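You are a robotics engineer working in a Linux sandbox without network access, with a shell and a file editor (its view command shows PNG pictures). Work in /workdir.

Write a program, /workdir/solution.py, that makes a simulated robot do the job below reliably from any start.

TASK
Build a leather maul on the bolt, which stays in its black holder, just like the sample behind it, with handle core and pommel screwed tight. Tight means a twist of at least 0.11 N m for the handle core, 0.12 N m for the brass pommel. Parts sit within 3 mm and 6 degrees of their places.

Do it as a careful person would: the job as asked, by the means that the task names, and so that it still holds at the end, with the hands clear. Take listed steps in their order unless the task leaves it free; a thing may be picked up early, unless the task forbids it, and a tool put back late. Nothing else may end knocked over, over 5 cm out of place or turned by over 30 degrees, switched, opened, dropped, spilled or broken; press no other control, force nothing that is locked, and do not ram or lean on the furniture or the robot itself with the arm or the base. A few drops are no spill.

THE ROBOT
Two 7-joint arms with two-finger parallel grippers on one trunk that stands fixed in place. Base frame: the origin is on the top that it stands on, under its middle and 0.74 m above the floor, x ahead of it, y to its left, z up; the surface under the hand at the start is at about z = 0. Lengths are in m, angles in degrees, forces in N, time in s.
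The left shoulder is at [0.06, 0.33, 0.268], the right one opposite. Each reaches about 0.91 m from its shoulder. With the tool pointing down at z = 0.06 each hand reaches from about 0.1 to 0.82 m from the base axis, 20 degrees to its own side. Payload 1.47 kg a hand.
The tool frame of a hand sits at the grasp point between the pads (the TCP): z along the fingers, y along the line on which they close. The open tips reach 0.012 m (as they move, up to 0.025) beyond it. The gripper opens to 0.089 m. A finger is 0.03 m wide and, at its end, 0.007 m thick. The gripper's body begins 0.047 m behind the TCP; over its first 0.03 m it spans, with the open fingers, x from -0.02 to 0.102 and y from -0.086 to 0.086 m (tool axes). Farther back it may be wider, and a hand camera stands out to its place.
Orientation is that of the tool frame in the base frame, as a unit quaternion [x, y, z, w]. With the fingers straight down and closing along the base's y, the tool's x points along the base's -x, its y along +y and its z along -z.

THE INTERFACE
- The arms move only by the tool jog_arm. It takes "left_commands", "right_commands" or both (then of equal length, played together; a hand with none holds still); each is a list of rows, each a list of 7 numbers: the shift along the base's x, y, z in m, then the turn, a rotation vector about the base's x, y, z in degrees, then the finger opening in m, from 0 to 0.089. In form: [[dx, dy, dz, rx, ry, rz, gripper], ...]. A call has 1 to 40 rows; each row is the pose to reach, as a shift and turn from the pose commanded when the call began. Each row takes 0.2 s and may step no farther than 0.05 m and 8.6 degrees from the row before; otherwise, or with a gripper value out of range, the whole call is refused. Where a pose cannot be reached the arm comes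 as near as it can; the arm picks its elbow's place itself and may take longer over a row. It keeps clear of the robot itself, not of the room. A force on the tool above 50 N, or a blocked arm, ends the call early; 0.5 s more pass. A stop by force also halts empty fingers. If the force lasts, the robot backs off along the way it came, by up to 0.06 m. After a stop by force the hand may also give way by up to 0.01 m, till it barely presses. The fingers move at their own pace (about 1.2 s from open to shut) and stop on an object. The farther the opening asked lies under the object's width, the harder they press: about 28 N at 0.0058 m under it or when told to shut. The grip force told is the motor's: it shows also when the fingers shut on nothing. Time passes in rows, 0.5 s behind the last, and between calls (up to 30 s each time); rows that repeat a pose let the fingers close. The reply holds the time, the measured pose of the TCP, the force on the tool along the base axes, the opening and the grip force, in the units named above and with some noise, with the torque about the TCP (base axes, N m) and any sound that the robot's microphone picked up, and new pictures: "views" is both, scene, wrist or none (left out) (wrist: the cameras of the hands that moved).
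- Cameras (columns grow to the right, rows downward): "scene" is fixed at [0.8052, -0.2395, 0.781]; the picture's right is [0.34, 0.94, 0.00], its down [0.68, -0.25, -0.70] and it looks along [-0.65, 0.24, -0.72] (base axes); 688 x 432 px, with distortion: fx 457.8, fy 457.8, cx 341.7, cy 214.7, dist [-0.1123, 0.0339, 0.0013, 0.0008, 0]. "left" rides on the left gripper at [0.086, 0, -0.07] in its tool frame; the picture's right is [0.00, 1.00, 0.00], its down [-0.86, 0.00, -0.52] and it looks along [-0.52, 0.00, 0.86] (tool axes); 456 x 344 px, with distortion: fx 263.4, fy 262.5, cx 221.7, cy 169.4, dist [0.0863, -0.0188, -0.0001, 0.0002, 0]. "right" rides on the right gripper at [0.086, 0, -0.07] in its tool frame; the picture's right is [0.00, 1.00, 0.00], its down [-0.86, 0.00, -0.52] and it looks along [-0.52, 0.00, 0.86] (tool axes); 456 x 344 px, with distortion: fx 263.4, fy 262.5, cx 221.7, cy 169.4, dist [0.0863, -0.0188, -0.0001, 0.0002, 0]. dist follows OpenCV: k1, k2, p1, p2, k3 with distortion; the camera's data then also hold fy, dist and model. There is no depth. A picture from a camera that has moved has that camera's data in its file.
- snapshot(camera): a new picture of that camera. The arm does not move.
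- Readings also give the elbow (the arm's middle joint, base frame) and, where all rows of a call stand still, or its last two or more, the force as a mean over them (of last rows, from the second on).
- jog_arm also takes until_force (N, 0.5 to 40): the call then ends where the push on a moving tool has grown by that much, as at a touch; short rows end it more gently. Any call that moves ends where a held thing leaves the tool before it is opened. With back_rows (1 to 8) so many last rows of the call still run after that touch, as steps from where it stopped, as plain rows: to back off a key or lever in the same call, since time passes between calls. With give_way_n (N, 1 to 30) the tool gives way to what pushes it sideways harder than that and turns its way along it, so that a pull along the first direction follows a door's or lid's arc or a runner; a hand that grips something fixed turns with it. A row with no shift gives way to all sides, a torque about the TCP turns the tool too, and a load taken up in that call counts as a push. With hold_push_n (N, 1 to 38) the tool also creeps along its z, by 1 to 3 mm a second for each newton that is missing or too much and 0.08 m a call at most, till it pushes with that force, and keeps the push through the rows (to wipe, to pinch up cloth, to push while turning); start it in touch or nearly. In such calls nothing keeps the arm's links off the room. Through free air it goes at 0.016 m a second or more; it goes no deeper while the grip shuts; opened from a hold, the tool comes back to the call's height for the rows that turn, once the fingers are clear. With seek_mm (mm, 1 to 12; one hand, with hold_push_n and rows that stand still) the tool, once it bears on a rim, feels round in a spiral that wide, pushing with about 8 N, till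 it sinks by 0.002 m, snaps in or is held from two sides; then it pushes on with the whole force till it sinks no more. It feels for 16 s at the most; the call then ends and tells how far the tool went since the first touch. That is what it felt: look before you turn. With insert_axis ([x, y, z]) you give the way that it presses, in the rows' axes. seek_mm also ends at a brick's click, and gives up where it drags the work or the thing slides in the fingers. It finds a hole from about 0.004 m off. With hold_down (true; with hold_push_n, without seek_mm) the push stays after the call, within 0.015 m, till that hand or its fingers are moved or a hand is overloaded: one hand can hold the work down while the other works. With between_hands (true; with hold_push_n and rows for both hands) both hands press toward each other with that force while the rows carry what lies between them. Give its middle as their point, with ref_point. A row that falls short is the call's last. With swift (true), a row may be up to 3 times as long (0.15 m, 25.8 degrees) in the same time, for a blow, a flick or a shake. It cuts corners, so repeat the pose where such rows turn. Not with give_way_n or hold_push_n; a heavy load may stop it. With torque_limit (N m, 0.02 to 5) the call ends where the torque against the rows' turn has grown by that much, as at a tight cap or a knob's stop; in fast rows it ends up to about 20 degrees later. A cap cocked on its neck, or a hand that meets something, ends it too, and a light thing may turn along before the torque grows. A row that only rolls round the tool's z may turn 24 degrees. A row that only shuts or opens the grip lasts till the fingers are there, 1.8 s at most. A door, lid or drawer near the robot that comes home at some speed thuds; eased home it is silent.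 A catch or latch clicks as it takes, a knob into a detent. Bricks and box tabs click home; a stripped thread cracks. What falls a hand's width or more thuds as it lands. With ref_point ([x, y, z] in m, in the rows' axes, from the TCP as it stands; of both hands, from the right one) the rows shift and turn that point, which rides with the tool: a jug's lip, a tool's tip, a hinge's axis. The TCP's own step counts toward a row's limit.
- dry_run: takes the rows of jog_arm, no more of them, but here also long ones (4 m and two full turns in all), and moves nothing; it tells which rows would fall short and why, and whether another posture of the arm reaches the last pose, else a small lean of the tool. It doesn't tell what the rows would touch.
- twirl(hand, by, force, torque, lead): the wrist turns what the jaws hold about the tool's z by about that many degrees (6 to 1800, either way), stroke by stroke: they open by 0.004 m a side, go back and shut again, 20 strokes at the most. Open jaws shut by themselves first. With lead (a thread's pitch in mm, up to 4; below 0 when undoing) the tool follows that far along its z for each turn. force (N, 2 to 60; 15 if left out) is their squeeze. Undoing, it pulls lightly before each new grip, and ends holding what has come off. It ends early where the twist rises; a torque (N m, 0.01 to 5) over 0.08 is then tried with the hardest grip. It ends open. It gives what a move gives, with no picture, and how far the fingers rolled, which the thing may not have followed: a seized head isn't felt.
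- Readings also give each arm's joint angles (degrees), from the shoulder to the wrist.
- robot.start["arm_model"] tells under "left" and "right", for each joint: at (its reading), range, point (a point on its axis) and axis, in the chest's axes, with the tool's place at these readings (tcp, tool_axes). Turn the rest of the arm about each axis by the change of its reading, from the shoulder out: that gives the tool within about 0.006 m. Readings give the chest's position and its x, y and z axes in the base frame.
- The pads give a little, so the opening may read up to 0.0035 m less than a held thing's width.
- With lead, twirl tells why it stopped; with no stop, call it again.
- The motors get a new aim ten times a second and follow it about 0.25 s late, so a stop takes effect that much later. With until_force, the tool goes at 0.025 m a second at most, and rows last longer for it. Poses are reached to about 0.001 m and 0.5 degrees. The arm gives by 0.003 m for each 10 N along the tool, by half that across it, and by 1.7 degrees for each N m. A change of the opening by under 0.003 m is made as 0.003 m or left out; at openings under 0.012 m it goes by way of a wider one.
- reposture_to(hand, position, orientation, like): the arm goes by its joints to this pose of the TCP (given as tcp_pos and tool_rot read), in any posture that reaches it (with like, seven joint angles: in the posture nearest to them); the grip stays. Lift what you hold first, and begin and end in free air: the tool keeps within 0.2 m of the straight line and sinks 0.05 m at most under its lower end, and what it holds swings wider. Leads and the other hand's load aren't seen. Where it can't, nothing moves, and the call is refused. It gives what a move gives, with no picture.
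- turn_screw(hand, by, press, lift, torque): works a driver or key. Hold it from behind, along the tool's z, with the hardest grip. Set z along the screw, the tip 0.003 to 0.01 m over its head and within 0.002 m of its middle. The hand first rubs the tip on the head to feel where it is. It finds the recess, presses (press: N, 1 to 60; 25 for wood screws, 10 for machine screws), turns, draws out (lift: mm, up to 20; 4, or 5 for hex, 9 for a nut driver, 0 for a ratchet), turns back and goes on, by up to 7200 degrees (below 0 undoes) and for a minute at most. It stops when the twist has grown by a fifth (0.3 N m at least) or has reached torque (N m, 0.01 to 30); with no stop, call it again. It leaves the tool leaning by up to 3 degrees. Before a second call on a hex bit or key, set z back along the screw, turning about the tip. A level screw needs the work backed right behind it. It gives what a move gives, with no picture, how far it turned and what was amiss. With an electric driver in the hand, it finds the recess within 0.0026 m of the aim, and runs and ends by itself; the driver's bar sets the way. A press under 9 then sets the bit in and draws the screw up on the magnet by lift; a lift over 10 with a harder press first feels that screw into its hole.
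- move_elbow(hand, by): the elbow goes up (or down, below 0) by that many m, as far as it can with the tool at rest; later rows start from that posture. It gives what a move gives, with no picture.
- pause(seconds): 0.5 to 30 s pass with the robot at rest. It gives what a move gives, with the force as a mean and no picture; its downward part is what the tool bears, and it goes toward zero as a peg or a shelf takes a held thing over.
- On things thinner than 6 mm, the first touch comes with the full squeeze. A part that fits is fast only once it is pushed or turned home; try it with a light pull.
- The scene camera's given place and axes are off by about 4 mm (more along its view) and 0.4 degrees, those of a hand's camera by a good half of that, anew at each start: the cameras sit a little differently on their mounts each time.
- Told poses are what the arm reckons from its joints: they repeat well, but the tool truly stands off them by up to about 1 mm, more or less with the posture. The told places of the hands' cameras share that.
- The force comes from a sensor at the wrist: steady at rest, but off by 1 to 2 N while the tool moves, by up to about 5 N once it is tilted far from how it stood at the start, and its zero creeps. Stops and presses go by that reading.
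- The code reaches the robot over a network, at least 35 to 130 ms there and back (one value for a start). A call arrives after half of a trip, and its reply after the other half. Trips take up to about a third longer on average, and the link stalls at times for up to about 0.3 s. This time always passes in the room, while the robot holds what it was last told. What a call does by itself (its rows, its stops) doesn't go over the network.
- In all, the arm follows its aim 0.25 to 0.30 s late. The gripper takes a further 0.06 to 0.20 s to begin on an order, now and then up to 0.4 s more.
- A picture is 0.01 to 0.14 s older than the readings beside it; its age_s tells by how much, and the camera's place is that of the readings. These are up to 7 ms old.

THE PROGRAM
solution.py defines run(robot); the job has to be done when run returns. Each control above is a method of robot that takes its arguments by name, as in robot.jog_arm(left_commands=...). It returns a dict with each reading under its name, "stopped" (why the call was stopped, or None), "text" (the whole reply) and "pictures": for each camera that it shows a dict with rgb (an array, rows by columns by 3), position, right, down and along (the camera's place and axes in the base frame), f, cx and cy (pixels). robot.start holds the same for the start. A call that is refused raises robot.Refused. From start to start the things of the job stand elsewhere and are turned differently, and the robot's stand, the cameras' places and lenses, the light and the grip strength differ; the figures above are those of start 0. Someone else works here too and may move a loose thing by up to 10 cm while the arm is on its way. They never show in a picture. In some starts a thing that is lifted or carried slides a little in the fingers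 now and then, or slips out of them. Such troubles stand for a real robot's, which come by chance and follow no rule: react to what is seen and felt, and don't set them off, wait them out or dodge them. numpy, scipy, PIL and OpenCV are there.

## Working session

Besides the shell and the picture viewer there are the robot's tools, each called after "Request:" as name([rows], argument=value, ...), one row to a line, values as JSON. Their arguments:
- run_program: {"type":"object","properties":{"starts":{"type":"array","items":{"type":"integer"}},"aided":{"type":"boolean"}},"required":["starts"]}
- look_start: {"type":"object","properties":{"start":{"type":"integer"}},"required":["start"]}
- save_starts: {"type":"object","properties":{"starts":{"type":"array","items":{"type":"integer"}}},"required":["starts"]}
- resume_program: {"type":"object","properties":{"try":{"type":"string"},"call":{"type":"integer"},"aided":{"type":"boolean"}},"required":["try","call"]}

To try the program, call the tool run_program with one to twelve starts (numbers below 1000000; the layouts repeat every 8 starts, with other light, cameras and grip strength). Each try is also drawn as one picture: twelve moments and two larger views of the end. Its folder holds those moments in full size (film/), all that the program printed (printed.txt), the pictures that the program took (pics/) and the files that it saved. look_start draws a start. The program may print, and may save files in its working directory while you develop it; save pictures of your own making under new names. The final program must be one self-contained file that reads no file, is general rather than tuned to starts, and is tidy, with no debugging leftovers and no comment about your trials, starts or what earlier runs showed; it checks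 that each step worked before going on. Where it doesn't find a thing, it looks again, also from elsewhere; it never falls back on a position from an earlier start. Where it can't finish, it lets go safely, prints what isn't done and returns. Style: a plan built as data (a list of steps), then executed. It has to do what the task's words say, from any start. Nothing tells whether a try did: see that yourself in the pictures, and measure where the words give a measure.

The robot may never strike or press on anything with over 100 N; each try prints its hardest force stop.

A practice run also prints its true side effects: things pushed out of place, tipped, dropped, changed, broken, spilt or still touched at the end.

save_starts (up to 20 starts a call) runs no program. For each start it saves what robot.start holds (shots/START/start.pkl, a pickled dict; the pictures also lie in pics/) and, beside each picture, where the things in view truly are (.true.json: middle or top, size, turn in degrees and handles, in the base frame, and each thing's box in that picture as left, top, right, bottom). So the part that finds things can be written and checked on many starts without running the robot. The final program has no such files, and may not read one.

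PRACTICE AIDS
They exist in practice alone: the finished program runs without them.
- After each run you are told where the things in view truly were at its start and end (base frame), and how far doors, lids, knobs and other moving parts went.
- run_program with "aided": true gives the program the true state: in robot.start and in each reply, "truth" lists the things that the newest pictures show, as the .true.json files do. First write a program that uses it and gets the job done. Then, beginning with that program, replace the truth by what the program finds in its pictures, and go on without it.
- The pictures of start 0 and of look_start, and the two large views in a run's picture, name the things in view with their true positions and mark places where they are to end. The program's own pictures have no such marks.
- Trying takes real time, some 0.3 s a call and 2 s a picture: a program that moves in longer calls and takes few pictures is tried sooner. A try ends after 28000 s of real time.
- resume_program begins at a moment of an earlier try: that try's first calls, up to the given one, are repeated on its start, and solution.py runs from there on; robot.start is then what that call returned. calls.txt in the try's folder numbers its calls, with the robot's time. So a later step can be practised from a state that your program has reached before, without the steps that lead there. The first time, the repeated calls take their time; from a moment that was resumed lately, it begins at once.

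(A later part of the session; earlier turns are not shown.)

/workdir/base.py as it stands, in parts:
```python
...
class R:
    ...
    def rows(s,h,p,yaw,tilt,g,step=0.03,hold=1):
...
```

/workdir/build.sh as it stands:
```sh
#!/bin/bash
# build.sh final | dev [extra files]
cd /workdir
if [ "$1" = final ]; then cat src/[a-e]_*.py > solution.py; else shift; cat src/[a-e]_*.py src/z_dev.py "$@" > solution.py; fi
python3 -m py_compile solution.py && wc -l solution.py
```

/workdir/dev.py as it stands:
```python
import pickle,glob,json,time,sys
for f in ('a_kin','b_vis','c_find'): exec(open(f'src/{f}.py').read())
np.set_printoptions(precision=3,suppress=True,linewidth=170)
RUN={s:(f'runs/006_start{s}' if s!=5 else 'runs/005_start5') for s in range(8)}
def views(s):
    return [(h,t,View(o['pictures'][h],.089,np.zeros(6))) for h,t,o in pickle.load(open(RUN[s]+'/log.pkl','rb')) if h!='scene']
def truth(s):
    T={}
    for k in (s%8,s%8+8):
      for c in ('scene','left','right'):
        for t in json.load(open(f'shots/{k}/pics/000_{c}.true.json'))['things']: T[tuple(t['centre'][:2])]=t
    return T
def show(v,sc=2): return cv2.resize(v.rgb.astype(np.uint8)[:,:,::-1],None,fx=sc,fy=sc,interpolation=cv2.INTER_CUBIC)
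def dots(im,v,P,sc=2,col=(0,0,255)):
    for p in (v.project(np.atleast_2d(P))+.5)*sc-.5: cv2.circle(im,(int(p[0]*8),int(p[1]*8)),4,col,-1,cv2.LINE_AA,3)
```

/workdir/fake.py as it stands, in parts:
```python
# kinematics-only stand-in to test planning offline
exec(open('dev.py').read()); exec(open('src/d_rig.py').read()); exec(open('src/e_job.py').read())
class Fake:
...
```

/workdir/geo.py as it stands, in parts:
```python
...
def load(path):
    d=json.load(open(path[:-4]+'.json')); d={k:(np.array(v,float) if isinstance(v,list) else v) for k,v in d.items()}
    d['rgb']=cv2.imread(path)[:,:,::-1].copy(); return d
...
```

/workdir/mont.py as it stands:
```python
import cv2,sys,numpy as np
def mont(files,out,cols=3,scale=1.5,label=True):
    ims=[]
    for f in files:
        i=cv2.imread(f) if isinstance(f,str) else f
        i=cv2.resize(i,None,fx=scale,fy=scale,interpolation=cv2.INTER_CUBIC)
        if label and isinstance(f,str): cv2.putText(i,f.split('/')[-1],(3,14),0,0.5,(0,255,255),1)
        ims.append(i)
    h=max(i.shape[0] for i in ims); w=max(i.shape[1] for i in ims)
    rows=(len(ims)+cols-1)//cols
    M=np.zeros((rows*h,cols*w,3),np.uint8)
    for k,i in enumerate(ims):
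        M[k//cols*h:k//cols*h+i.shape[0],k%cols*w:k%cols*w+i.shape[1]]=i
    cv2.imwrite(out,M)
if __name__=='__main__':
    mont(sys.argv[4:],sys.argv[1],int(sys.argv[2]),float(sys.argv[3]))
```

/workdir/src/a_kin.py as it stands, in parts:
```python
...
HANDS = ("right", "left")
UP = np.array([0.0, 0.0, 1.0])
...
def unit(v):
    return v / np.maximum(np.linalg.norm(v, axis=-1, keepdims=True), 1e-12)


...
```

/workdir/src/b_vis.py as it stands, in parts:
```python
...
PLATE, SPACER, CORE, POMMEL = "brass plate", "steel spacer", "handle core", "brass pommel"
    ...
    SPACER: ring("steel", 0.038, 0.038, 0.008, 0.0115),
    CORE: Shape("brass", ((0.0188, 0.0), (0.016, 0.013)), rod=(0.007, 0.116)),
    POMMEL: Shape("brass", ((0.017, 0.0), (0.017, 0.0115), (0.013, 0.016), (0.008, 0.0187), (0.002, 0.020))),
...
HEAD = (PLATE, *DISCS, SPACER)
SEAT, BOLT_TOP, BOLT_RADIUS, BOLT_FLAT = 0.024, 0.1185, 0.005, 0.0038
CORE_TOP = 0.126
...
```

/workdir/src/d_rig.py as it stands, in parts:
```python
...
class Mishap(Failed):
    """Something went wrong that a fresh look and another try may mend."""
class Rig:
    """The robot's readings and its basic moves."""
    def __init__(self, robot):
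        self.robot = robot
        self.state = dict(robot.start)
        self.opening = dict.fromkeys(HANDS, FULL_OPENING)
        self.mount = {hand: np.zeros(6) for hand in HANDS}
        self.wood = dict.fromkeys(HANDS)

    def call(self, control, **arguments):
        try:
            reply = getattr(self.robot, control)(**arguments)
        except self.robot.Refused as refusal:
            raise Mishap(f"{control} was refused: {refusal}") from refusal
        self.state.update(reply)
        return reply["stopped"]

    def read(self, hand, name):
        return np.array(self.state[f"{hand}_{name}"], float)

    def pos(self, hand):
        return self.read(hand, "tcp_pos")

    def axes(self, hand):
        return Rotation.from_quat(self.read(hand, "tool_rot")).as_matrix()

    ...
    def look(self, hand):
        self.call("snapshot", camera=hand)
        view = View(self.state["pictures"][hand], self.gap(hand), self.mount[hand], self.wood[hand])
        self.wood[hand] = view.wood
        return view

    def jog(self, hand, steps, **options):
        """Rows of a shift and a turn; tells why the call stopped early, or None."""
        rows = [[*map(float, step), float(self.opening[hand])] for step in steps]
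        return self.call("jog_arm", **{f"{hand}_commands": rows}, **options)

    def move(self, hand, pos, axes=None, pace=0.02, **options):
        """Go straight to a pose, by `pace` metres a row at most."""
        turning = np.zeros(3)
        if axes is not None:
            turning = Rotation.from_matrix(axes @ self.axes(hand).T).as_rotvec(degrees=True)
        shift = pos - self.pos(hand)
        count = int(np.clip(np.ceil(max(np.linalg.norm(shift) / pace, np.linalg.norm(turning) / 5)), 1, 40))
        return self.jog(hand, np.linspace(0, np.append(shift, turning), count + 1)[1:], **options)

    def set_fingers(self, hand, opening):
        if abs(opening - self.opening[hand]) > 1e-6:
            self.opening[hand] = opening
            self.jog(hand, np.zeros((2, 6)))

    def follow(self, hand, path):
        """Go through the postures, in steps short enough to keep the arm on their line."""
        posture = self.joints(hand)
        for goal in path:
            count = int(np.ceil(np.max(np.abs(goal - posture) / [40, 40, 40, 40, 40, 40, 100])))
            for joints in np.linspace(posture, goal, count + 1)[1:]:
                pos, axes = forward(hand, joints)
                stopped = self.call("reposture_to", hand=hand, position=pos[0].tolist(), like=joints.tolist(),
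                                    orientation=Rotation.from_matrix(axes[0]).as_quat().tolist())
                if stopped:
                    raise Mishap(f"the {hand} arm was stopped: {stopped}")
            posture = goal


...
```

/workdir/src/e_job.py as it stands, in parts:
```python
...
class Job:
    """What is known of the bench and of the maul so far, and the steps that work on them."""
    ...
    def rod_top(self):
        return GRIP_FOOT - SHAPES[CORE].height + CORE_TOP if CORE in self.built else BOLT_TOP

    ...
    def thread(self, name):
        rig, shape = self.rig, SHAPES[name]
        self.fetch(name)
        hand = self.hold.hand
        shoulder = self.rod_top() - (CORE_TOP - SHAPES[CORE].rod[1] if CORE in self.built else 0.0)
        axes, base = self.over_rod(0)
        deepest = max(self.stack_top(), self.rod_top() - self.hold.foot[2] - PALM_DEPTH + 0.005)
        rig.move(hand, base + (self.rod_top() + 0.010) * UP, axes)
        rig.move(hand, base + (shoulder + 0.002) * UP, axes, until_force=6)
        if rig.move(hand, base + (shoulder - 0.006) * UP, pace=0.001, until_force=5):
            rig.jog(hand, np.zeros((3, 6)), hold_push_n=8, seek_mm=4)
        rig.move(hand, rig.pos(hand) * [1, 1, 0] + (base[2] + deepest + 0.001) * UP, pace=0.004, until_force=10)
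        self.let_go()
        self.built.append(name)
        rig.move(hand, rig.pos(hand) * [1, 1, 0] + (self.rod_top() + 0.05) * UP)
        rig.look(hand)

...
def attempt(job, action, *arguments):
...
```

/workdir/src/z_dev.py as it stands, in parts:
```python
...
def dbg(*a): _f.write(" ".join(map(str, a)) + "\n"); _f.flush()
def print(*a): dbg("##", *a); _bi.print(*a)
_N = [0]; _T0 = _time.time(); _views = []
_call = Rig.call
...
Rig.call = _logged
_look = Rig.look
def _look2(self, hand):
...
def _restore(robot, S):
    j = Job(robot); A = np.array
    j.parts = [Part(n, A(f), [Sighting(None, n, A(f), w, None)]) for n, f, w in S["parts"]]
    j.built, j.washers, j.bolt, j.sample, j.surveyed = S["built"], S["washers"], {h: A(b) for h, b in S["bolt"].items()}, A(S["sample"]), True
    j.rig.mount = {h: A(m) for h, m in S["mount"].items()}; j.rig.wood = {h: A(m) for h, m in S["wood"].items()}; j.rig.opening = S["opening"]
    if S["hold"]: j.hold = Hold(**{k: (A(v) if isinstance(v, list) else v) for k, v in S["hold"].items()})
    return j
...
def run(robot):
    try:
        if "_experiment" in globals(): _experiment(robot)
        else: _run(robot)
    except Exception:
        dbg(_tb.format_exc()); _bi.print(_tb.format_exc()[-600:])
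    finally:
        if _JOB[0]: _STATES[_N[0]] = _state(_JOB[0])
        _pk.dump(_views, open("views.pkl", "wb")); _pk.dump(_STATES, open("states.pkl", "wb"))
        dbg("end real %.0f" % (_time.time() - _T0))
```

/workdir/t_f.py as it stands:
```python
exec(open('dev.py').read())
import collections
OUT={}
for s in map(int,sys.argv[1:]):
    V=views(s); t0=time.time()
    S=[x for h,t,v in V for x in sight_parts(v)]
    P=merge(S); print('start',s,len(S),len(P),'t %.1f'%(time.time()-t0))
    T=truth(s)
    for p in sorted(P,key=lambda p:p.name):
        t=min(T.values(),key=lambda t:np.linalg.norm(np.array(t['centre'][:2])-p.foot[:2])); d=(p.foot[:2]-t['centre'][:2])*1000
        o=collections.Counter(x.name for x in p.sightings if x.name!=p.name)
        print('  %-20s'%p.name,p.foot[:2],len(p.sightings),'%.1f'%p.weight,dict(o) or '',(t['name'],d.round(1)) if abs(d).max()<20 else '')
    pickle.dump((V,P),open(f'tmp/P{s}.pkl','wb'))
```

```bash
cd /workdir; grep -A24 'start 3' tmp/f1.txt 2>/dev/null | head -0; python3 t_f.py 3 | cut -c1-100; d=$(ls -d runs/*start0 | tail -1); echo $d; grep -v ' repos ' $d/dbg.txt | cut -c1-260 | head -70
```

```text
start 3 106 22 t 19.4
  42 mm rawhide disc   [ 0.219 -0.127] 8 6.0  ('smallest rawhide disc', array([2.7, 2.3]))
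  46 mm rawhide disc   [ 0.354 -0.138] 4 3.3  ('small rawhide disc', array([0.6, 2.7]))
  50 mm rawhide disc   [ 0.129 -0.229] 7 5.4  ('middling rawhide disc', array([4.4, 3. ]))
  54 mm rawhide disc   [ 0.1   -0.006] 10 7.3  ('large rawhide disc', array([3. , 0.9]))
  58 mm rawhide disc   [ 0.321 -0.255] 4 3.2  ('largest rawhide disc', array([1.4, 3.5]))
  black washer         [0.338 0.104] 6 4.0  
  black washer         [0.371 0.168] 1 0.5  ('leather washer', array([1.1, 2.4]))
  brass plate          [ 0.215 -0.311] 5 3.0 {'brass pommel': 1} ('wide brass plate', array([0.3, 3.
  brass pommel         [0.08  0.251] 8 4.2  
  brown washer         [0.165 0.203] 6 4.1  ('leather washer', array([3.2, 1. ]))
  brown washer         [0.181 0.305] 5 3.6  ('leather washer', array([ 2. , -1.8]))
  brown washer         [0.361 0.299] 2 1.2  ('leather washer', array([-1.3,  0. ]))
  brown washer         [0.414 0.074] 3 1.6  ('leather washer', array([-3. , -1.1]))
  brown washer         [0.183 0.289] 1 0.5  ('leather washer', array([  3.6, -18.3]))
  handle core          [ 0.063 -0.136] 6 3.5  
  red washer           [0.223 0.096] 8 5.4  ('leather washer', array([1.8, 1.1]))
  red washer           [0.296 0.285] 3 2.1  ('leather washer', array([ 1.9, -0.4]))
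  red washer           [0.292 0.269] 1 0.4  ('leather washer', array([ -1.6, -16.1]))
  steel spacer         [ 0.42  -0.185] 1 0.8  ('steel spacer', array([2.9, 1.2]))
  tan washer           [0.081 0.193] 5 3.8  ('leather washer', array([3.7, 0.9]))
  tan washer           [0.372 0.018] 6 4.4  ('leather washer', array([0.2, 1.9]))
  tan washer           [0.114 0.133] 6 3.7 {'brown washer': 1} ('leather washer', array([4.9, 1.9]))
runs/007_start0
8 snap right
11 snap right
14 snap right
16 snap right
19 snap right
21 snap right
23 snap right
31 snap left
36 snap left
39 snap left
42 snap left
44 snap left
46 snap left
  bolt {'right': array([225.3,   0.1, 118.5]), 'left': array([226.3,   0.3, 118.1])} sample [  8.1 127.3 123. ] ['bla', 'tan', 'bro', 'bro', 'red', 'tan', 'red', 'bro', 'bro', 'tan', 'bla']
  parts 54 mm rawhide disc 138 -96 w7.0; 58 mm rawhide disc 235 -114 w6.1; tan washer 356 21 w6.3; 46 mm rawhide disc 336 -85 w4.0; 50 mm rawhide disc 106 -215 w5.6; steel spacer 351 -320 w1.6; 42 mm rawhide disc 207 -198 w5.5; red washer 242 103 w5.9; tan was
===== thread brass plate after call 46 real 111
  grasp brass plate [ 240.5 -313.9] left tilt 0 clear 20 [ 74  53   0  71   0  56 -66]
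47 92.4 jog_a l [250.2   0.5 200.3] [ 61 -16  -1 138   0  58 -20] F [-0.5  0.   0. ] T [-1. -7.  0.] g 60.0 {n: 2, d: [0.0, 0.0, 0.0, 0.0, 0.0, 0.0, 60.0]} 
50 snap left
52 snap left
53 98.8 jog_a l [ 241.8 -315.6   47.4] [ 72  52   3  70  -3  58 -64] F [-0.1 -0.1  0. ] T [ 1. -1.  0.] g 60.0 {until_force: 6, n: 1, d: [1.0, -1.4, -17.5, -0.0, -0.3, -0.1, 60.0]} 
54 101.1 jog_a l [ 240.5 -314.4   24.6] [ 72  54   3  71  -3  56 -65] F [-0.1  0.1 -0.1] T [-2. -1.  0.] g 60.0 {until_force: 6, n: 8, d: [-0.4, 1.0, -22.5, 0.1, 0.3, -0.1, 60.0]} 
55 103.3 jog_a l [ 241.  -313.6   24.7] [ 72  53   3  71  -3  56 -65] F [-0.5  0.4  0.5] T [ 4. -5.  0.] g 47.7 {n: 2, d: [0.0, 0.0, 0.0, 0.0, 0.0, 0.0, 40.0]} 
56 104.8 jog_a l [ 240.6 -313.6   64.8] [ 72  50   4  70  -3  60 -65] F [-0.3  0.1 -1.2] T [-2. -3.  0.] g 47.7 {n: 4, d: [-0.5, -0.3, 40.2, 0.0, 0.0, 0.0, 40.0]} 
60 snap left
61 111.4 jog_a l [226.2  -0.1 153.3] [ 62 -13   1 144   1  50 -67] F [ 0.   0.1 -1.1] T [-2.  0.  0.] g 47.7 {n: 2, d: [-0.2, -0.2, -34.6, 0.2, 0.2, -0.1, 40.0]} 
62 112.4 jog_a l [226.7   0.5 145.9] [ 62 -13   1 145   0  48 -67] F [-0.1  0.  -0.9] T [-1. -1.  0.] g 47.7 {until_force: 6, n: 1, d: [0.2, 0.6, -8.1, -0.2, -0.4, -0.1, 40.0]} 
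63 114.8 jog_a l [226.2   0.4 137. ] [ 62 -12   1 146   0  46 -67] F [-0.2  0.  -1.2] T [ 0. -1.  0.] g 47.7 {until_force: 5, n: 9, d: [-0.3, -0.0, -8.7, 0.0, 0.0, 0.0, 40.0]} 
64 118.5 jog_a l [225.8   0.1  77.4] [ 62  -3   2 149   0  34 -67] F [ 0.   0.1 -1.3] T [-1.  0.  0.] g 47.7 {until_force: 10, n: 15, d: [0.0, 0.0, -59.5, 0.0, 0.0, 0.0, 40.0]} 
65 120.0 jog_a l [225.7   0.1  77.4] [ 62  -3   2 149   0  34 -67] F [0.  0.2 0. ] T [-3.  0.  0.] g 60.0 {n: 2, d: [0.0, 0.0, 0.0, 0.0, 0.0, 0.0, 60.0]} 
66 122.5 jog_a l [225.7   0.7 168.6] [ 61 -15   2 143   1  52 -67] F [-0.2 -0.1  0. ] T [ 0. -4.  0.] g 60.0 {n: 5, d: [0.0, 0.0, 91.1, 0.0, 0.0, 0.0, 60.0]} 
67 snap left
===== thread 58 mm rawhide disc after call 67 real 164
  grasp 58 mm rawhide disc [ 235.2 -114. ] left tilt 0 clear 20 [ 68  21   0 127   0  32 -52]
68 124.0 jog_a l [225.7   0.8 168.5] [ 61 -15   2 143   1  52 -67] F [-0.1  0.  -0.1] T [ 0. -2.  0.] g 70.1 {n: 2, d: [0.0, 0.0, 0.0, 0.0, 0.0, 0.0, 70.0]} 
70 snap left
72 snap left
73 130.2 jog_a l [ 236.6 -114.2   45.5] [ 66  18   2 127  -1  35 -51] F [0.1 0.  0.1] T [ 0.  0. -1.] g 70.1 {until_force: 6, n: 1, d: [0.8, -0.4, -17.7, -0.1, -0.1, -0.0, 70.0]} 
74 132.4 jog_a l [ 235.8 -114.2   23.2] [ 66  22   2 127  -2  32 -50] F [ 0.2 -0.2 -0.3] T [2. 2. 0.] g 70.1 {until_force: 6, n: 8, d: [-0.5, 0.2, -22.3, 0.0, 0.0, -0.0, 70.0]} 
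75 134.7 jog_a l [ 235.7 -114.1   23.3] [ 66  22   2 127  -2  32 -50] F [ 0.1 -0.3  0.2] T [5. 1. 0.] g 56.3 {n: 2, d: [0.0, 0.0, 0.0, 0.0, 0.0, 0.0, 50.0]} 
76 136.1 jog_a l [ 234.9 -114.5   64. ] [ 66  16   3 126  -1  38 -50] F [ 0.1 -0.3 -0.3] T [ 3.  1. -1.] g 56.3 {n: 4, d: [-0.5, 0.1, 39.9, 0.0, 0.0, 0.0, 50.0]} 
79 snap left
80 140.0 jog_a l [226.1  -0.7 151.6] [ 61 -13   3 144   1  49 -47] F [ 0.   0.  -0.4] T [-1.  0.  1.] g 56.3 {n: 2, d: [-0.1, -0.3, -35.2, 0.0, 0.0, -0.0, 50.0]} 
81 141.0 jog_a l [226.1   0.5 144.1] [ 60 -12   3 145   1  48 -47] F [ 0.  -0.2 -0.6] T [2. 0. 0.] g 56.3 {until_force: 6, n: 1, d: [0.1, 0.7, -7.8, 0.0, 0.0, -0.0, 50.0]} 
82 143.4 jog_a l [226.1   0.3 135.9] [ 60 -11   3 146   1  46 -47] F [ 0.  -0.2 -0.5] T [2. 1. 0.] g 56.3 {until_force: 5, n: 9, d: [0.1, -0.5, -8.3, 0.0, 0.0, 0.0, 50.0]} 
83 147.1 jog_a l [226.4  -0.1  77.2] [ 60  -3   3 149   0  34 -47] F [-0.6  0.2 -0.6] T [ 0. -1.  1.] g 56.3 {until_force: 10, n: 15, d: [0.0, 0.0, -58.4, 0.0, 0.0, 0.0, 50.0]} 
84 148.6 jog_a l [226.5  -0.2  77.2] [ 60  -3   3 149   0  34 -47] F [-0.3  0.  -0.4] T [-1. -4.  1.] g 69.6 {n: 2, d: [0.0, 0.0, 0.0, 0.0, 0.0, 0.0, 70.0]} 
85 150.2 jog_a l [226.1  -0.2 168.6] [ 59 -15   4 143   1  52 -48] F [-0.2  0.1 -0.4] T [-3. -3. -1.] g 69.6 {n: 5, d: [0.0, 0.0, 91.3, 0.0, 0.0, 0.0, 70.0]} 
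86 snap left
===== thread 54 mm rawhide disc after call 86 real 193
  grasp 54 mm rawhide disc [139.2 -96.2] left tilt 0 clear 20 [ 79  15   0 137   0  28 -41]
87 151.6 jog_a l [226.1  -0.2 168.6] [ 60 -15   4 143   1  52 -48] F [ 0.1 -0.2 -0.4] T [ 2.  1. -1.] g 65.6 {n: 2, d: [0.0, 0.0, 0.0, 0.0, 0.0, 0.0, 66.0]} 
89 snap left
91 snap left
92 157.5 jog_a l [139.4 -96.8  45.6] [ 77  12   2 137  -1  31 -40] F [-0.2 -0.2 -0.2] T [ 2. -4.  1.] g 65.6 {until_force: 6, n: 1, d: [0.2, -0.8, -18.3, -0.2, -0.1, 0.1, 66.0]} 
93 159.8 jog_a l [139.  -96.7  23.6] [ 76  15   3 137  -1  28 -40] F [ 0.1 -0.2 -0.2] T [2. 2. 0.] g 65.6 {until_force: 6, n: 8, d: [-0.3, 0.2, -21.6, 0.3, 0.2, 0.1, 66.0]} 
94 161.8 jog_a l [139.1 -96.8  23.6] [ 77  16   3 136  -1  28 -39] F [ 0.  -0.1 -0.3] T [0. 1. 0.] g 53.1 {n: 2, d: [0.0, 0.0, 0.0, 0.0, 0.0, 0.0, 46.0]} 
95 163.3 jog_a l [139.  -96.3  64.9] [ 76   9   3 136  -1  35 -40] F [-0.1 -0.2 -0.8] T [ 2. -2.  1.] g 53.1 {n: 4, d: [0.1, 0.6, 40.4, 0.0, 0.0, 0.0, 46.0]} 
98 snap left
99 167.0 jog_a l [226.4   0.8 152.4] [ 62 -13   1 144   0  49 -37] F [ 0.  -0.3 -0.6] T [5. 0. 0.] g 53.1 {n: 2, d: [0.1, -0.2, -34.9, -0.1, 0.2, -0.0, 46.0]} 
100 168.0 jog_a l [226.3  -0.1 144.1] [ 62 -12   1 145   1  47 -38] F [-0.3  0.  -0.5] T [-1. -4. -1.] g 53.1 {until_force: 6, n: 1, d: [-0.1, -0.5, -8.3, -0.2, -0.1, 0.1, 46.0]} 
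101 170.4 jog_a l [226.1   0.2 135.4] [ 62 -12   1 146   1  46 -38] F [-0.3 -0.1 -0.7] T [ 0. -5.  0.] g 53.1 {until_force: 5, n: 9, d: [-0.0, 0.4, -8.0, 0.0, 0.0, 0.0, 46.0]} 
102 174.1 jog_a l [226.1   0.4  77.4] [ 61  -3   2 149   1  34 -38] F [-0.4  0.  -0.6] T [ 0. -6.  0.] g 53.1 {until_force: 10, n: 15, d: [0.0, 0.0, -57.9, 0.0, 0.0, 0.0, 46.0]} 
103 175.6 jog_a l [226.    0.5  77.4] [ 61  -3   2 149   1  34 -38] F [-0.4  0.1 -0.4] T [-2. -6.  0.] g 65.9 {n: 2, d: [0.0, 0.0, 0.0, 0.0, 0.0, 0.0, 66.0]} 
104 177.3 jog_a l [226.3   0.2 169.8] [ 61 -15   2 143   1  52 -38] F [ 0.  -0.4 -0.2] T [ 6.  0. -1.] g 65.9 {n: 5, d: [0.0, 0.0, 91.1, 0.0, 0.0, 0.0, 66.0]} 
105 snap left
===== thread 50 mm rawhide disc after call 105 real 224
  grasp 50 mm rawhide disc [ 107. -215.] left tilt 0 clear 19 [ 85  31   0 110   0  39  25]
106 178.8 jog_a l [226.2   0.2 168.5] [ 61 -15   2 143   1  52 -38] F [-0.3 -0.3 -0.2] T [ 5. -4.  0.] g 62.1 {n: 2, d: [0.0, 0.0, 0.0, 0.0, 0.0, 0.0, 62.0]} 
108 snap left
```

```bash
cd /workdir; d=runs/007_start0; sed -n '/===== screw/,$p' $d/dbg.txt | cut -c1-260; ls $d/pics/*.png | tr '\n' ' ' | sed 's#runs/007_start0/pics/##g'; head -3 $d/calls.txt | cut -c1-200; python3 - <<'E'
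import pickle,numpy as np
from mont import mont
V=pickle.load(open('runs/007_start0/views.pkl','rb'))
sel=V[13:21]+V[-8:]
mont([v['pic']['rgb'][:,:,::-1].copy() for v in sel],'tmp/m.png',4,1.0)
E
```

```text
===== screw handle core 0.18 after call 185 real 371
  grasp handle core [  63.  -134.6] left tilt 0 clear 20 [ 90  10   0 128   0  42  20]
186 285.2 jog_a l [227.    0.2 169. ] [ 63 -15   0 143   0  52  23] F [ 0.  -0.2 -0.2] T [ 4. -1. -1.] g 26.4 {n: 2, d: [0.0, 0.0, 0.0, 0.0, 0.0, 0.0, 26.0]} 
187 287.4 repos l [  64.2 -134.1  181.2] [ 74   2  15 123   0  55  20] F [-0.1 -0.2 -0.2] T [ 3. -2.  0.] g 26.4 {dq: 15} 
188 snap left
189 289.7 repos l [  62.8 -134.9  126.3] [ 90   7   0 127   0  46  19] F [-0.1 -0.1 -0.1] T [ 2. -1.  0.] g 26.4 {dq: 0} 
190 snap left
191 290.9 jog_a l [  63.  -134.3  117.1] [ 90   8   0 127   0  45  20] F [-0.1  0.  -0.2] T [-1. -1.  1.] g 26.4 {until_force: 6, n: 1, d: [0.2, 0.1, -8.3, 0.2, -0.1, 0.0, 26.0]} 
192 293.1 jog_a l [  63.2 -135.2   96.6] [ 90  10   0 128   0  42  20] F [ 0.  -0.3 -0.4] T [ 4. -1.  0.] g 26.4 {until_force: 6, n: 8, d: [0.0, -0.5, -21.1, -0.3, 0.0, 0.0, 26.0]} 
193 294.8 jog_a l [  63.1 -135.2   96.7] [ 90  10   0 128   0  41  19] F [-0.3 -0.4 -0.1] T [ 2. -1. -1.] g 14.1 {n: 2, d: [0.0, 0.0, 0.0, 0.0, 0.0, 0.0, 6.0]} 
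194 296.1 jog_a l [  63.1 -133.9  125.9] [ 89   7   0 127   0  46  20] F [-0.1 -0.2 -1.5] T [ 2. -1. -1.] g 14.1 {n: 3, d: [-0.1, 0.6, 29.3, 0.0, 0.0, 0.0, 6.0]} 
195 297.1 repos l [  63.2 -134.6  180.6] [ 89   2   1 123   0  55  20] F [-0.4 -0.3 -1.5] T [ 3. -6. -1.] g 14.1 {dq: 1} 
196 299.4 repos l [227.   -0.4 260.1] [ 61 -20   2 132   0  68  23] F [-0.2 -0.2 -1.6] T [ 3. -4. -2.] g 14.1 {dq: 1} 
197 snap left
198 300.6 jog_a l [226.1  -0.6 225. ] [ 61 -19   2 137   1  62  22] F [-0.3 -0.1 -1.5] T [ 1. -5.  0.] g 14.1 {n: 2, d: [-0.2, 0.2, -34.9, -0.0, 0.3, -0.0, 6.0]} 
199 301.6 jog_a l [226.7   0.4 217.4] [ 61 -19   2 138   1  61  22] F [-0.2 -0.3 -1.5] T [ 4. -3. -1.] g 14.1 {until_force: 6, n: 1, d: [0.7, 0.4, -7.8, 0.2, -0.2, -0.0, 6.0]} 
200 304.5 jog_a l [227.3  -1.3 210.4] [ 61 -18   2 138   1  60  22] F [-0.3  0.  -0.1] T [ 0. -3.  0.] g 14.1 {until_force: 4, n: 11, d: [0.1, -0.6, -10.2, 0.0, 0.0, 0.0, 6.0]} stopped in row 11 (left hand): the force on the tool changed by as much as was aske
     > left joints allow a turn about the tool's z of: [250.0, -160.0] | stopped in row 11 (left hand): the force on the tool changed by as much as was asked; the commanded pose now lies on the row's line, as far along as the tool got
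201 snap left
## test
end real 404
000_left.png 000_right.png 000_scene.png 010_right.png 013_right.png 017_right.png 019_right.png 023_right.png 025_right.png 028_right.png 038_left.png 044_left.png 048_left.png 052_left.png 054_left.png 057_left.png 062_left.png 064_left.png 075_left.png 083_left.png 087_left.png 089_left.png 097_left.png 105_left.png 109_left.png 111_left.png 119_left.png 127_left.png 131_left.png 133_left.png 141_left.png 149_left.png 152_left.png 154_left.png 162_left.png 170_left.png 173_left.png 175_left.png 183_left.png 191_left.png 196_left.png 198_left.png 208_left.png 216_left.png 219_left.png 221_left.png 229_left.png 233_left.png 1 1.6 s reposture_to
2 3.0 s reposture_to
3 4.5 s reposture_to
```

View /workdir/tmp/m.png

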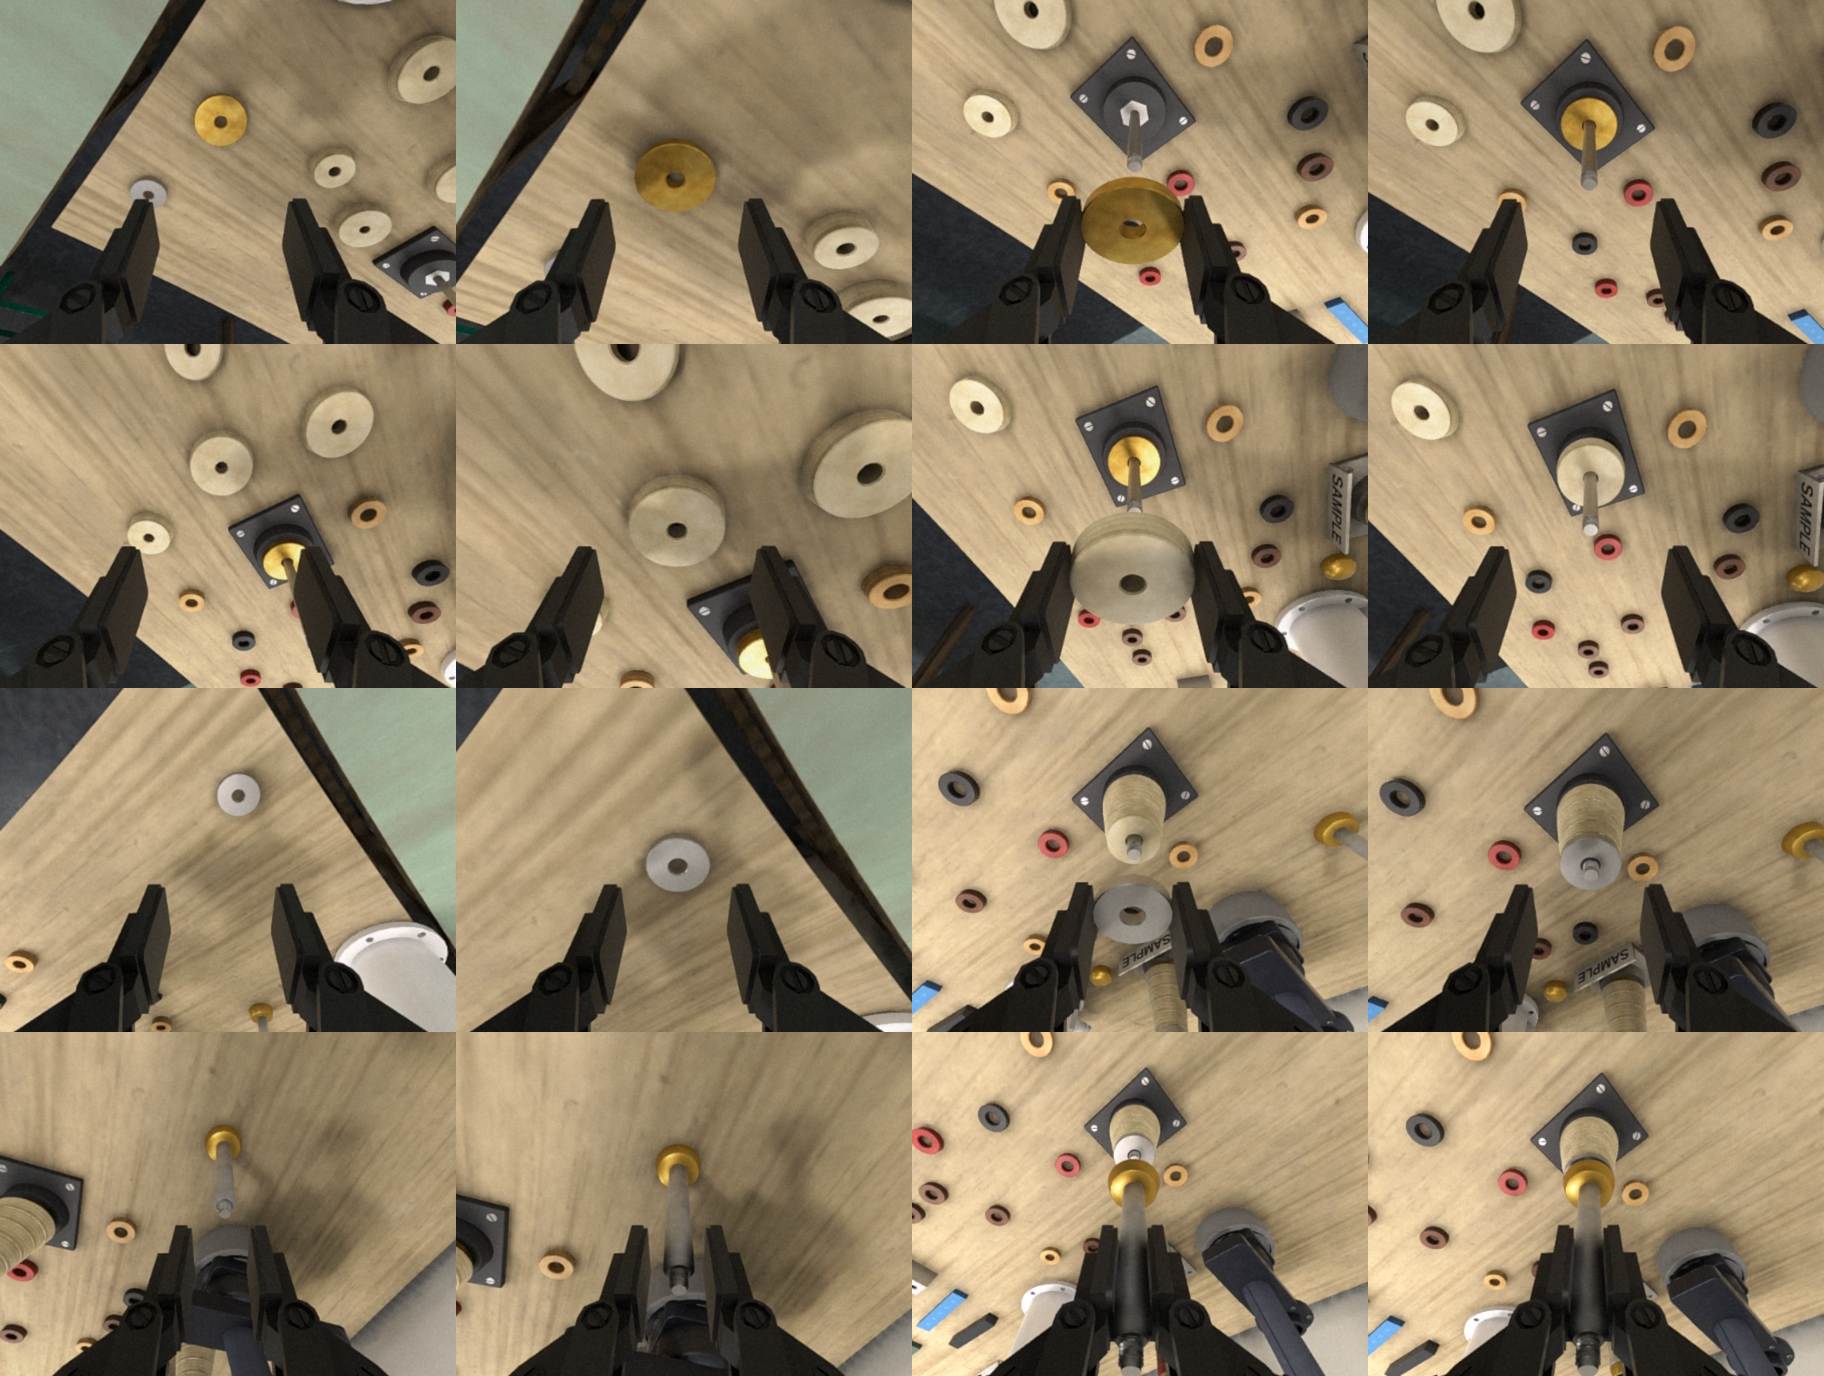

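```bash
cd /workdir; tail -3 runs/007_start0/calls.txt; cat > exp.sh <<'E'
#!/bin/bash
# exp.sh RUN CALL file : dev build that resumes with the job's state of that call
cd /workdir
python3 - "$1" "$2" > tmp/state.py <<'P'
import pickle,sys
S=pickle.load(open(f'runs/{sys.argv[1]}/states.pkl','rb')); k=int(sys.argv[2])
if k not in S: print(sorted(S),file=sys.stderr); k=min(c for c in S if c>=k)
print('_S=',repr(S[k]).replace('np.float64','').replace('np.int64','')); print('_N[0]=',sys.argv[2])
P
./build.sh dev tmp/state.py $3
E
chmod +x exp.sh; cat > tmp/e1.py <<'E'
def _experiment(robot):
    j=_restore(robot,_S); rig=j.rig; h='left'
    rig.jog(h,np.zeros((4,6)),hold_push_n=5)
    rig.jog(h,[[0,0,0,0,0,-20*k] for k in range(1,9)],hold_push_n=5,torque_limit=0.1)
    rig.jog(h,[[0,0,0,0,0,-20*k] for k in range(1,5)],hold_push_n=5,torque_limit=0.1)
    rig.call("pause",seconds=0.5)
    rig.look(h)
    for k in range(4):
        rig.call("twirl",hand=h,by=720,force=15,torque=0.16,lead=1.5)
        dbg(rig.state['text'] if k==0 else '', [x for x in rig.state if not x.startswith(('left','right'))])
        if 'twist' in rig.state['text'] or 'tight' in rig.state['text']: break
    rig.look(h)
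E
./exp.sh 007_start0 201 tmp/e1.py
```

```text
199 301.6 s jog_arm
200 304.5 s jog_arm
201 304.6 s snapshot
1360 solution.py
```

Request:
resume_program(try="runs/007_start0", call=201)

```text
start 0: the program ran to its end; ended at 418 s after 8 calls; force stops 0; side effects: none; picture: runs/008_start0/film.png
truly, at the start (base frame, m): wide brass plate middle [0.24, -0.314, 0.004], turned 92.0 degrees; largest rawhide disc middle [0.234, -0.114, 0.007], turned 112.0 degrees; large rawhide disc middle [0.138, -0.096, 0.007], turned 60.0 degrees; middling rawhide disc middle [0.106, -0.215, 0.007], turned 57.0 degrees; small rawhide disc middle [0.336, -0.086, 0.007], turned 126.0 degrees; smallest rawhide disc middle [0.208, -0.199, 0.007], turned 72.0 degrees; steel spacer middle [0.351, -0.321, 0.004], turned 129.0 degrees; leather washer middle [0.101, 0.114, 0.005], turned 100.0 degrees; leather washer middle [0.356, 0.021, 0.005], turned 120.0 degrees; leather washer middle [0.119, 0.179, 0.005], turned 95.0 degrees; leather washer middle [0.333, 0.329, 0.005], turned 92.0 degrees; leather washer middle [0.242, 0.103, 0.005], turned 126.0 degrees; leather washer middle [0.15, 0.245, 0.005], turned 68.0 degrees; leather washer middle [0.373, 0.211, 0.005], turned 88.0 degrees; leather washer middle [0.33, 0.275, 0.005], turned 105.0 degrees; leather washer middle [0.253, 0.242, 0.005], turned 110.0 degrees
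truly, at the end (base frame, m): largest rawhide disc middle [0.225, 0.0, 0.037], turned 123.0 degrees; large rawhide disc middle [0.225, 0.001, 0.051], turned 80.0 degrees; middling rawhide disc middle [0.225, 0.001, 0.065], turned 79.0 degrees; small rawhide disc middle [0.225, 0.001, 0.079], turned 119.0 degrees; smallest rawhide disc middle [0.225, 0.001, 0.093], turned 83.0 degrees; steel spacer middle [0.225, 0.0, 0.104], turned 127.0 degrees; leather washer middle [0.101, 0.114, 0.005], turned 100.0 degrees; leather washer middle [0.356, 0.021, 0.005], turned 120.0 degrees; leather washer middle [0.119, 0.179, 0.005], turned 95.0 degrees; leather washer middle [0.333, 0.329, 0.005], turned 92.0 degrees; leather washer middle [0.242, 0.103, 0.005], turned 126.0 degrees; leather washer middle [0.15, 0.245, 0.005], turned 68.0 degrees; leather washer middle [0.373, 0.211, 0.005], turned 88.0 degrees; leather washer middle [0.33, 0.275, 0.005], turned 105.0 degrees; leather washer middle [0.253, 0.242, 0.005], turned 110.0 degrees; leather washer middle [0.138, 0.002, 0.005], turned 123.0 degrees
```

```bash
cd /workdir; d=$(ls -d runs/* | tail -1); echo $d; cut -c1-700 $d/dbg.txt
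```

```text
runs/008_start0
202 306.1 jog_a l [226.9  -1.3 210.3] [ 61 -18   2 138   1  60  22] F [-0.7 -0.1  3. ] T [-7. -1.  0.] g 14.1 {hold_push_n: 5, n: 4, d: [0.0, 0.0, 0.0, 0.0, 0.0, 0.0, 6.0]} 
203 308.4 jog_a l [227.1  -0.7 209.5] [  79  -19  -15  138   -5   59 -132] F [-0.9 -0.1  3. ] T [3. 3. 0.] g 14.1 {hold_push_n: 5, torque_limit: 0.1, n: 8, d: [0.0, 0.0, 0.0, 0.0, 0.0, -160.0, 6.0]} 
     > left joints allow a turn about the tool's z of: [90.0, -320.0]
204 310.0 jog_a l [226.7  -1.6 207.7] [ 144  -55  -64  135  -48   80 -177] F [-1.6  1.2  8.9] T [14. 10.  1.] g 14.1 {hold_push_n: 5, torque_limit: 0.1, n: 4, d: [0.0, 0.0, 0.0, 0.0, 0.0, -80.0, 6.0]} 
     > left joints allow a turn about the tool's z of: [10.0, -360.0]
205 311.1 pause r [ 468.7 -565.1  391.4] [  85    0 -114   90    0   90    0] F [-0.7  0.  -0.3] T [  0. -10.  -1.] g 88.8 {seconds: 0.5} 
206 snap left
207 371.2 twirl l [225.1  -0.2 202.6] [ 92 -20 -27 139 -10  59 -28] F [-0.5 -0.6 -0.4] T [ 8. -7. -1.] g 22.1 {by: 720, force: 15, torque: 0.16, lead: 1.5} 
     > fingers rolled: 720.0 | strokes: 6
time_s: 371.2
left_tcp_pos: [0.2251, -0.0002, 0.2026]
left_tool_rot: [-0.643, 0.766, -0.002, -0.001]
left_wrist_force: [-0.5, -0.6, -0.4]
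left_mean force: [-0.54, -0.46, -0.41]
left_ft_torque: [0.08, -0.07, -0.01]
left_finger_gap: 0.0221
left_gripper_force: 0.1
left_joint angles: [91.9, -20.1, -26.6, 139.3, -10.3, 58.9, -28.0]
left_elbow: [0.0849, 0.386, 0.559]
right_tcp_pos: [0.4687, -0.5651, 0.3914]
right_tool_rot: [0.966, -0.258, -0.001, -0.001]
right_wrist_force: [-0.6, 0.3, 0.2]
right_mean force: [-0.67, 0.27, 0.12]
right_ft_torque: [-0.04, -0.07, 0.0]
right_finger_gap: 0.0888
right_gripper_force: 0.0
right_joint angles: [84.4, -0.3, -114.2, 89.9, -0.2, 90.0, 0.1]
right_elbow: [0.105, -0.3568, 0.561]
chest position: [0.0001, -0.0001, 0.268]
chest axes: [[1.0, 0.0, 0.0], [0.0, 1.0, 0.0], [0.0, 0.0, 1.0]]
fingers rolled: 720.0
strokes: 6 ['stopped', 'text', 'time_s', 'chest position', 'chest axes', 'taken', 'pictures', 'arm_model', 'fingers rolled', 'strokes']
208 418.1 twirl l [225.9   0.5 199.5] [  99  -21  -34  139  -13   59 -118] F [-0.5 -0.8 -0.2] T [11. -7.  0.] g 22.1 {by: 720, force: 15, torque: 0.16, lead: 1.5} the twist at the wrist rose to the torque asked for
     > fingers rolled: 484.0 | strokes: 6 | stopped: the twist at the wrist rose to the torque asked for
 ['stopped', 'text', 'time_s', 'chest position', 'chest axes', 'taken', 'pictures', 'arm_model', 'fingers rolled', 'strokes']
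209 snap left
end real 704
```

```bash
cd /workdir; tail -3 runs/008_start0/calls.txt; python3 - <<'E'
s=open('src/b_vis.py').read()
s=s.replace('SEAT, BOLT_TOP, BOLT_RADIUS, BOLT_FLAT = 0.024,','SEAT, BOLT_TOP, BOLT_RADIUS, BOLT_FLAT = 0.022,').replace('((0.0188, 0.0), (0.016, 0.013))','((0.0188, 0.0), (0.016, 0.0145))')
open('src/b_vis.py','w').write(s)
s=open('src/d_rig.py').read()
s=s.replace('''        self.wood = dict.fromkeys(HANDS)
''','''        self.wood = dict.fromkeys(HANDS)
        self.aim = {hand: (self.pos(hand), self.axes(hand)) for hand in HANDS}
''')
s=s.replace('''        return self.call("jog_arm", **{f"{hand}_commands": rows}, **options)
''','''        stopped = self.call("jog_arm", **{f"{hand}_commands": rows}, **options)
        (pos, axes), shift = self.aim[hand], np.array(rows[-1][:3])
        self.aim[hand] = (pos + shift, Rotation.from_rotvec(rows[-1][3:6], degrees=True).as_matrix() @ axes)
        if stopped and "row's line" in stopped:
            self.aim[hand] = (pos + unit(shift) * (unit(shift) @ (self.pos(hand) - pos)), axes)
        elif stopped or "hold_push_n" in options or np.linalg.norm(pos + shift - self.pos(hand)) > 0.004:
            self.aim[hand] = (self.pos(hand), self.axes(hand))
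        return stopped
''')
s=s.replace('axes @ self.axes(hand).T','axes @ self.aim[hand][1].T').replace('shift = pos - self.pos(hand)','shift = pos - self.aim[hand][0]')
s=s.replace('''                if stopped:
                    raise Mishap(f"the {hand} arm''','''                self.aim[hand] = (self.pos(hand), self.axes(hand)) if stopped else (pos[0], axes[0])
                if stopped:
                    raise Mishap(f"the {hand} arm''')
open('src/d_rig.py','w').write(s)
s=open('src/e_job.py').read()
s=s.replace('rig.pos(hand) * [1, 1, 0]','rig.aim[hand][0] * [1, 1, 0]')
open('src/e_job.py','w').write(s)
s=open('src/z_dev.py').read()
s=s.replace('''_look = Rig.look''','''_ERR = []
def _track(name):
    f = getattr(Rig, name)
    def g(self, hand, *a, **k):
        r = f(self, hand, *a, **k)
        _ERR.append((name, hand, _N[0], self.pos(hand) - self.aim[hand][0], Rotation.from_matrix(self.axes(hand) @ self.aim[hand][1].T).as_rotvec(degrees=True), r, dict(k)))
        return r
    setattr(Rig, name, g)
_track("jog"); _track("follow")
_look = Rig.look''').replace('''_pk.dump(_views,''','''_pk.dump(_ERR, open("err.pkl", "wb")); _pk.dump(_views,''')
open('src/z_dev.py','w').write(s)
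E
cat > tmp/e1.py <<'E'
def _experiment(robot):
    j=_restore(robot,_S); rig=j.rig; h='left'
    rig.opening[h]=0.022
    rig.set_fingers(h,0.004)
    def T():
        t=[]
        for k in range(4): robot_call=_call(rig,"pause",seconds=0.5); t.append(rig.read(h,'ft_torque')[2])
        dbg('   Tz %.3f'%np.mean(t),'yaw %.1f'%np.degrees(np.arctan2(rig.axes(h)[1,0],rig.axes(h)[0,0])))
    T()
    for k in range(8):
        rig.jog(h,[[0,0,0,0,0,-1.5]]*2); T()
    rig.set_fingers(h,0.026); T()
    j.hold=None; j.built.append(CORE)
    rig.move(h,rig.aim[h][0]*[1,1,0]+UP*(j.rod_top()+0.05)); rig.look(h)
    for name in j.washers: attempt(j,Job.thread,name)
    attempt(j,Job.screw,POMMEL,0.18)
E
./exp.sh 008_start0 209 tmp/e1.py
```

```text
207 371.2 s twirl
208 418.1 s twirl
209 418.2 s snapshot
1382 solution.py
```

Request:
resume_program(try="runs/008_start0", call=209)

```text
start 0: the program ran to its end; ended at 722 s after 238 calls; force stops 0; side effects: none; picture: runs/009_start0/film.png
truly, at the start (base frame, m): wide brass plate middle [0.24, -0.314, 0.004], turned 92.0 degrees; largest rawhide disc middle [0.234, -0.114, 0.007], turned 112.0 degrees; large rawhide disc middle [0.138, -0.096, 0.007], turned 60.0 degrees; middling rawhide disc middle [0.106, -0.215, 0.007], turned 57.0 degrees; small rawhide disc middle [0.336, -0.086, 0.007], turned 126.0 degrees; smallest rawhide disc middle [0.208, -0.199, 0.007], turned 72.0 degrees; steel spacer middle [0.351, -0.321, 0.004], turned 129.0 degrees; leather washer middle [0.101, 0.114, 0.005], turned 100.0 degrees; leather washer middle [0.356, 0.021, 0.005], turned 120.0 degrees; leather washer middle [0.119, 0.179, 0.005], turned 95.0 degrees; leather washer middle [0.333, 0.329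, 0.005], turned 92.0 degrees; leather washer middle [0.242, 0.103, 0.005], turned 126.0 degrees; leather washer middle [0.15, 0.245, 0.005], turned 68.0 degrees; leather washer middle [0.373, 0.211, 0.005], turned 88.0 degrees; leather washer middle [0.33, 0.275, 0.005], turned 105.0 degrees; leather washer middle [0.253, 0.242, 0.005], turned 110.0 degrees
truly, at the end (base frame, m): largest rawhide disc middle [0.225, 0.001, 0.037], turned 119.0 degrees; large rawhide disc middle [0.225, 0.001, 0.051], turned 76.0 degrees; middling rawhide disc middle [0.225, 0.001, 0.065], turned 74.0 degrees; small rawhide disc middle [0.225, 0.001, 0.079], turned 114.0 degrees; smallest rawhide disc middle [0.225, 0.001, 0.093], turned 78.0 degrees; steel spacer middle [0.225, 0.0, 0.104], turned 122.0 degrees; leather washer middle [0.101, 0.114, 0.005], turned 100.0 degrees; leather washer middle [0.225, 0.0, 0.134], turned 133.0 degrees; leather washer middle [0.225, 0.0, 0.144], turned 72.0 degrees; leather washer middle [0.333, 0.329, 0.005], turned 92.0 degrees; leather washer middle [0.242, 0.103, 0.005], turned 126.0 degrees; leather washer middle [0.15, 0.245, 0.005], turned 68.0 degrees; leather washer middle [0.225, 0.0, 0.163], turned 87.0 degrees; leather washer middle [0.33, 0.275, 0.005], turned 105.0 degrees; leather washer middle [0.225, 0.0, 0.153], turned 102.0 degrees; leather washer middle [0.138, 0.002, 0.005], turned 123.0 degrees
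the fingers did not close on the tan washer; trying again
the fingers did not close on the tan washer; trying again
the fingers did not close on the tan washer; trying again
the fingers did not close on the tan washer; trying again
the fingers did not close on the tan washer; trying again
the fingers did not close on the tan washer; trying again
the fingers did not close on the tan washer; trying again
the fingers did not close on the tan washer; trying again
^^^^^^^^^^^^^
  File "solution.py", line 1264, in attempt
    return action(job, *arguments)
  File "solution.py", line 1338, in g
    r = f(self, *a, **k)
  File "solution.py", line 1234, in thread
    self.fetch(name)
    ~~~~~~~~~~^^^^^^
  File "solution.py", line 1217, in fetch
    self.take(name)
    ~~~~~~~~~^^^^^^
  File "solution.py", line 1161, in take
    self.close_on(part, reach)
    ~~~~~~~~~~~~~^^^^^^^^^^^^^
  File "solution.py", line 1179, in close_on
    raise Mishap(f"the fingers did not close on the {part.name}")
<run_path>.Mishap: the fingers did not close on the tan washer
```

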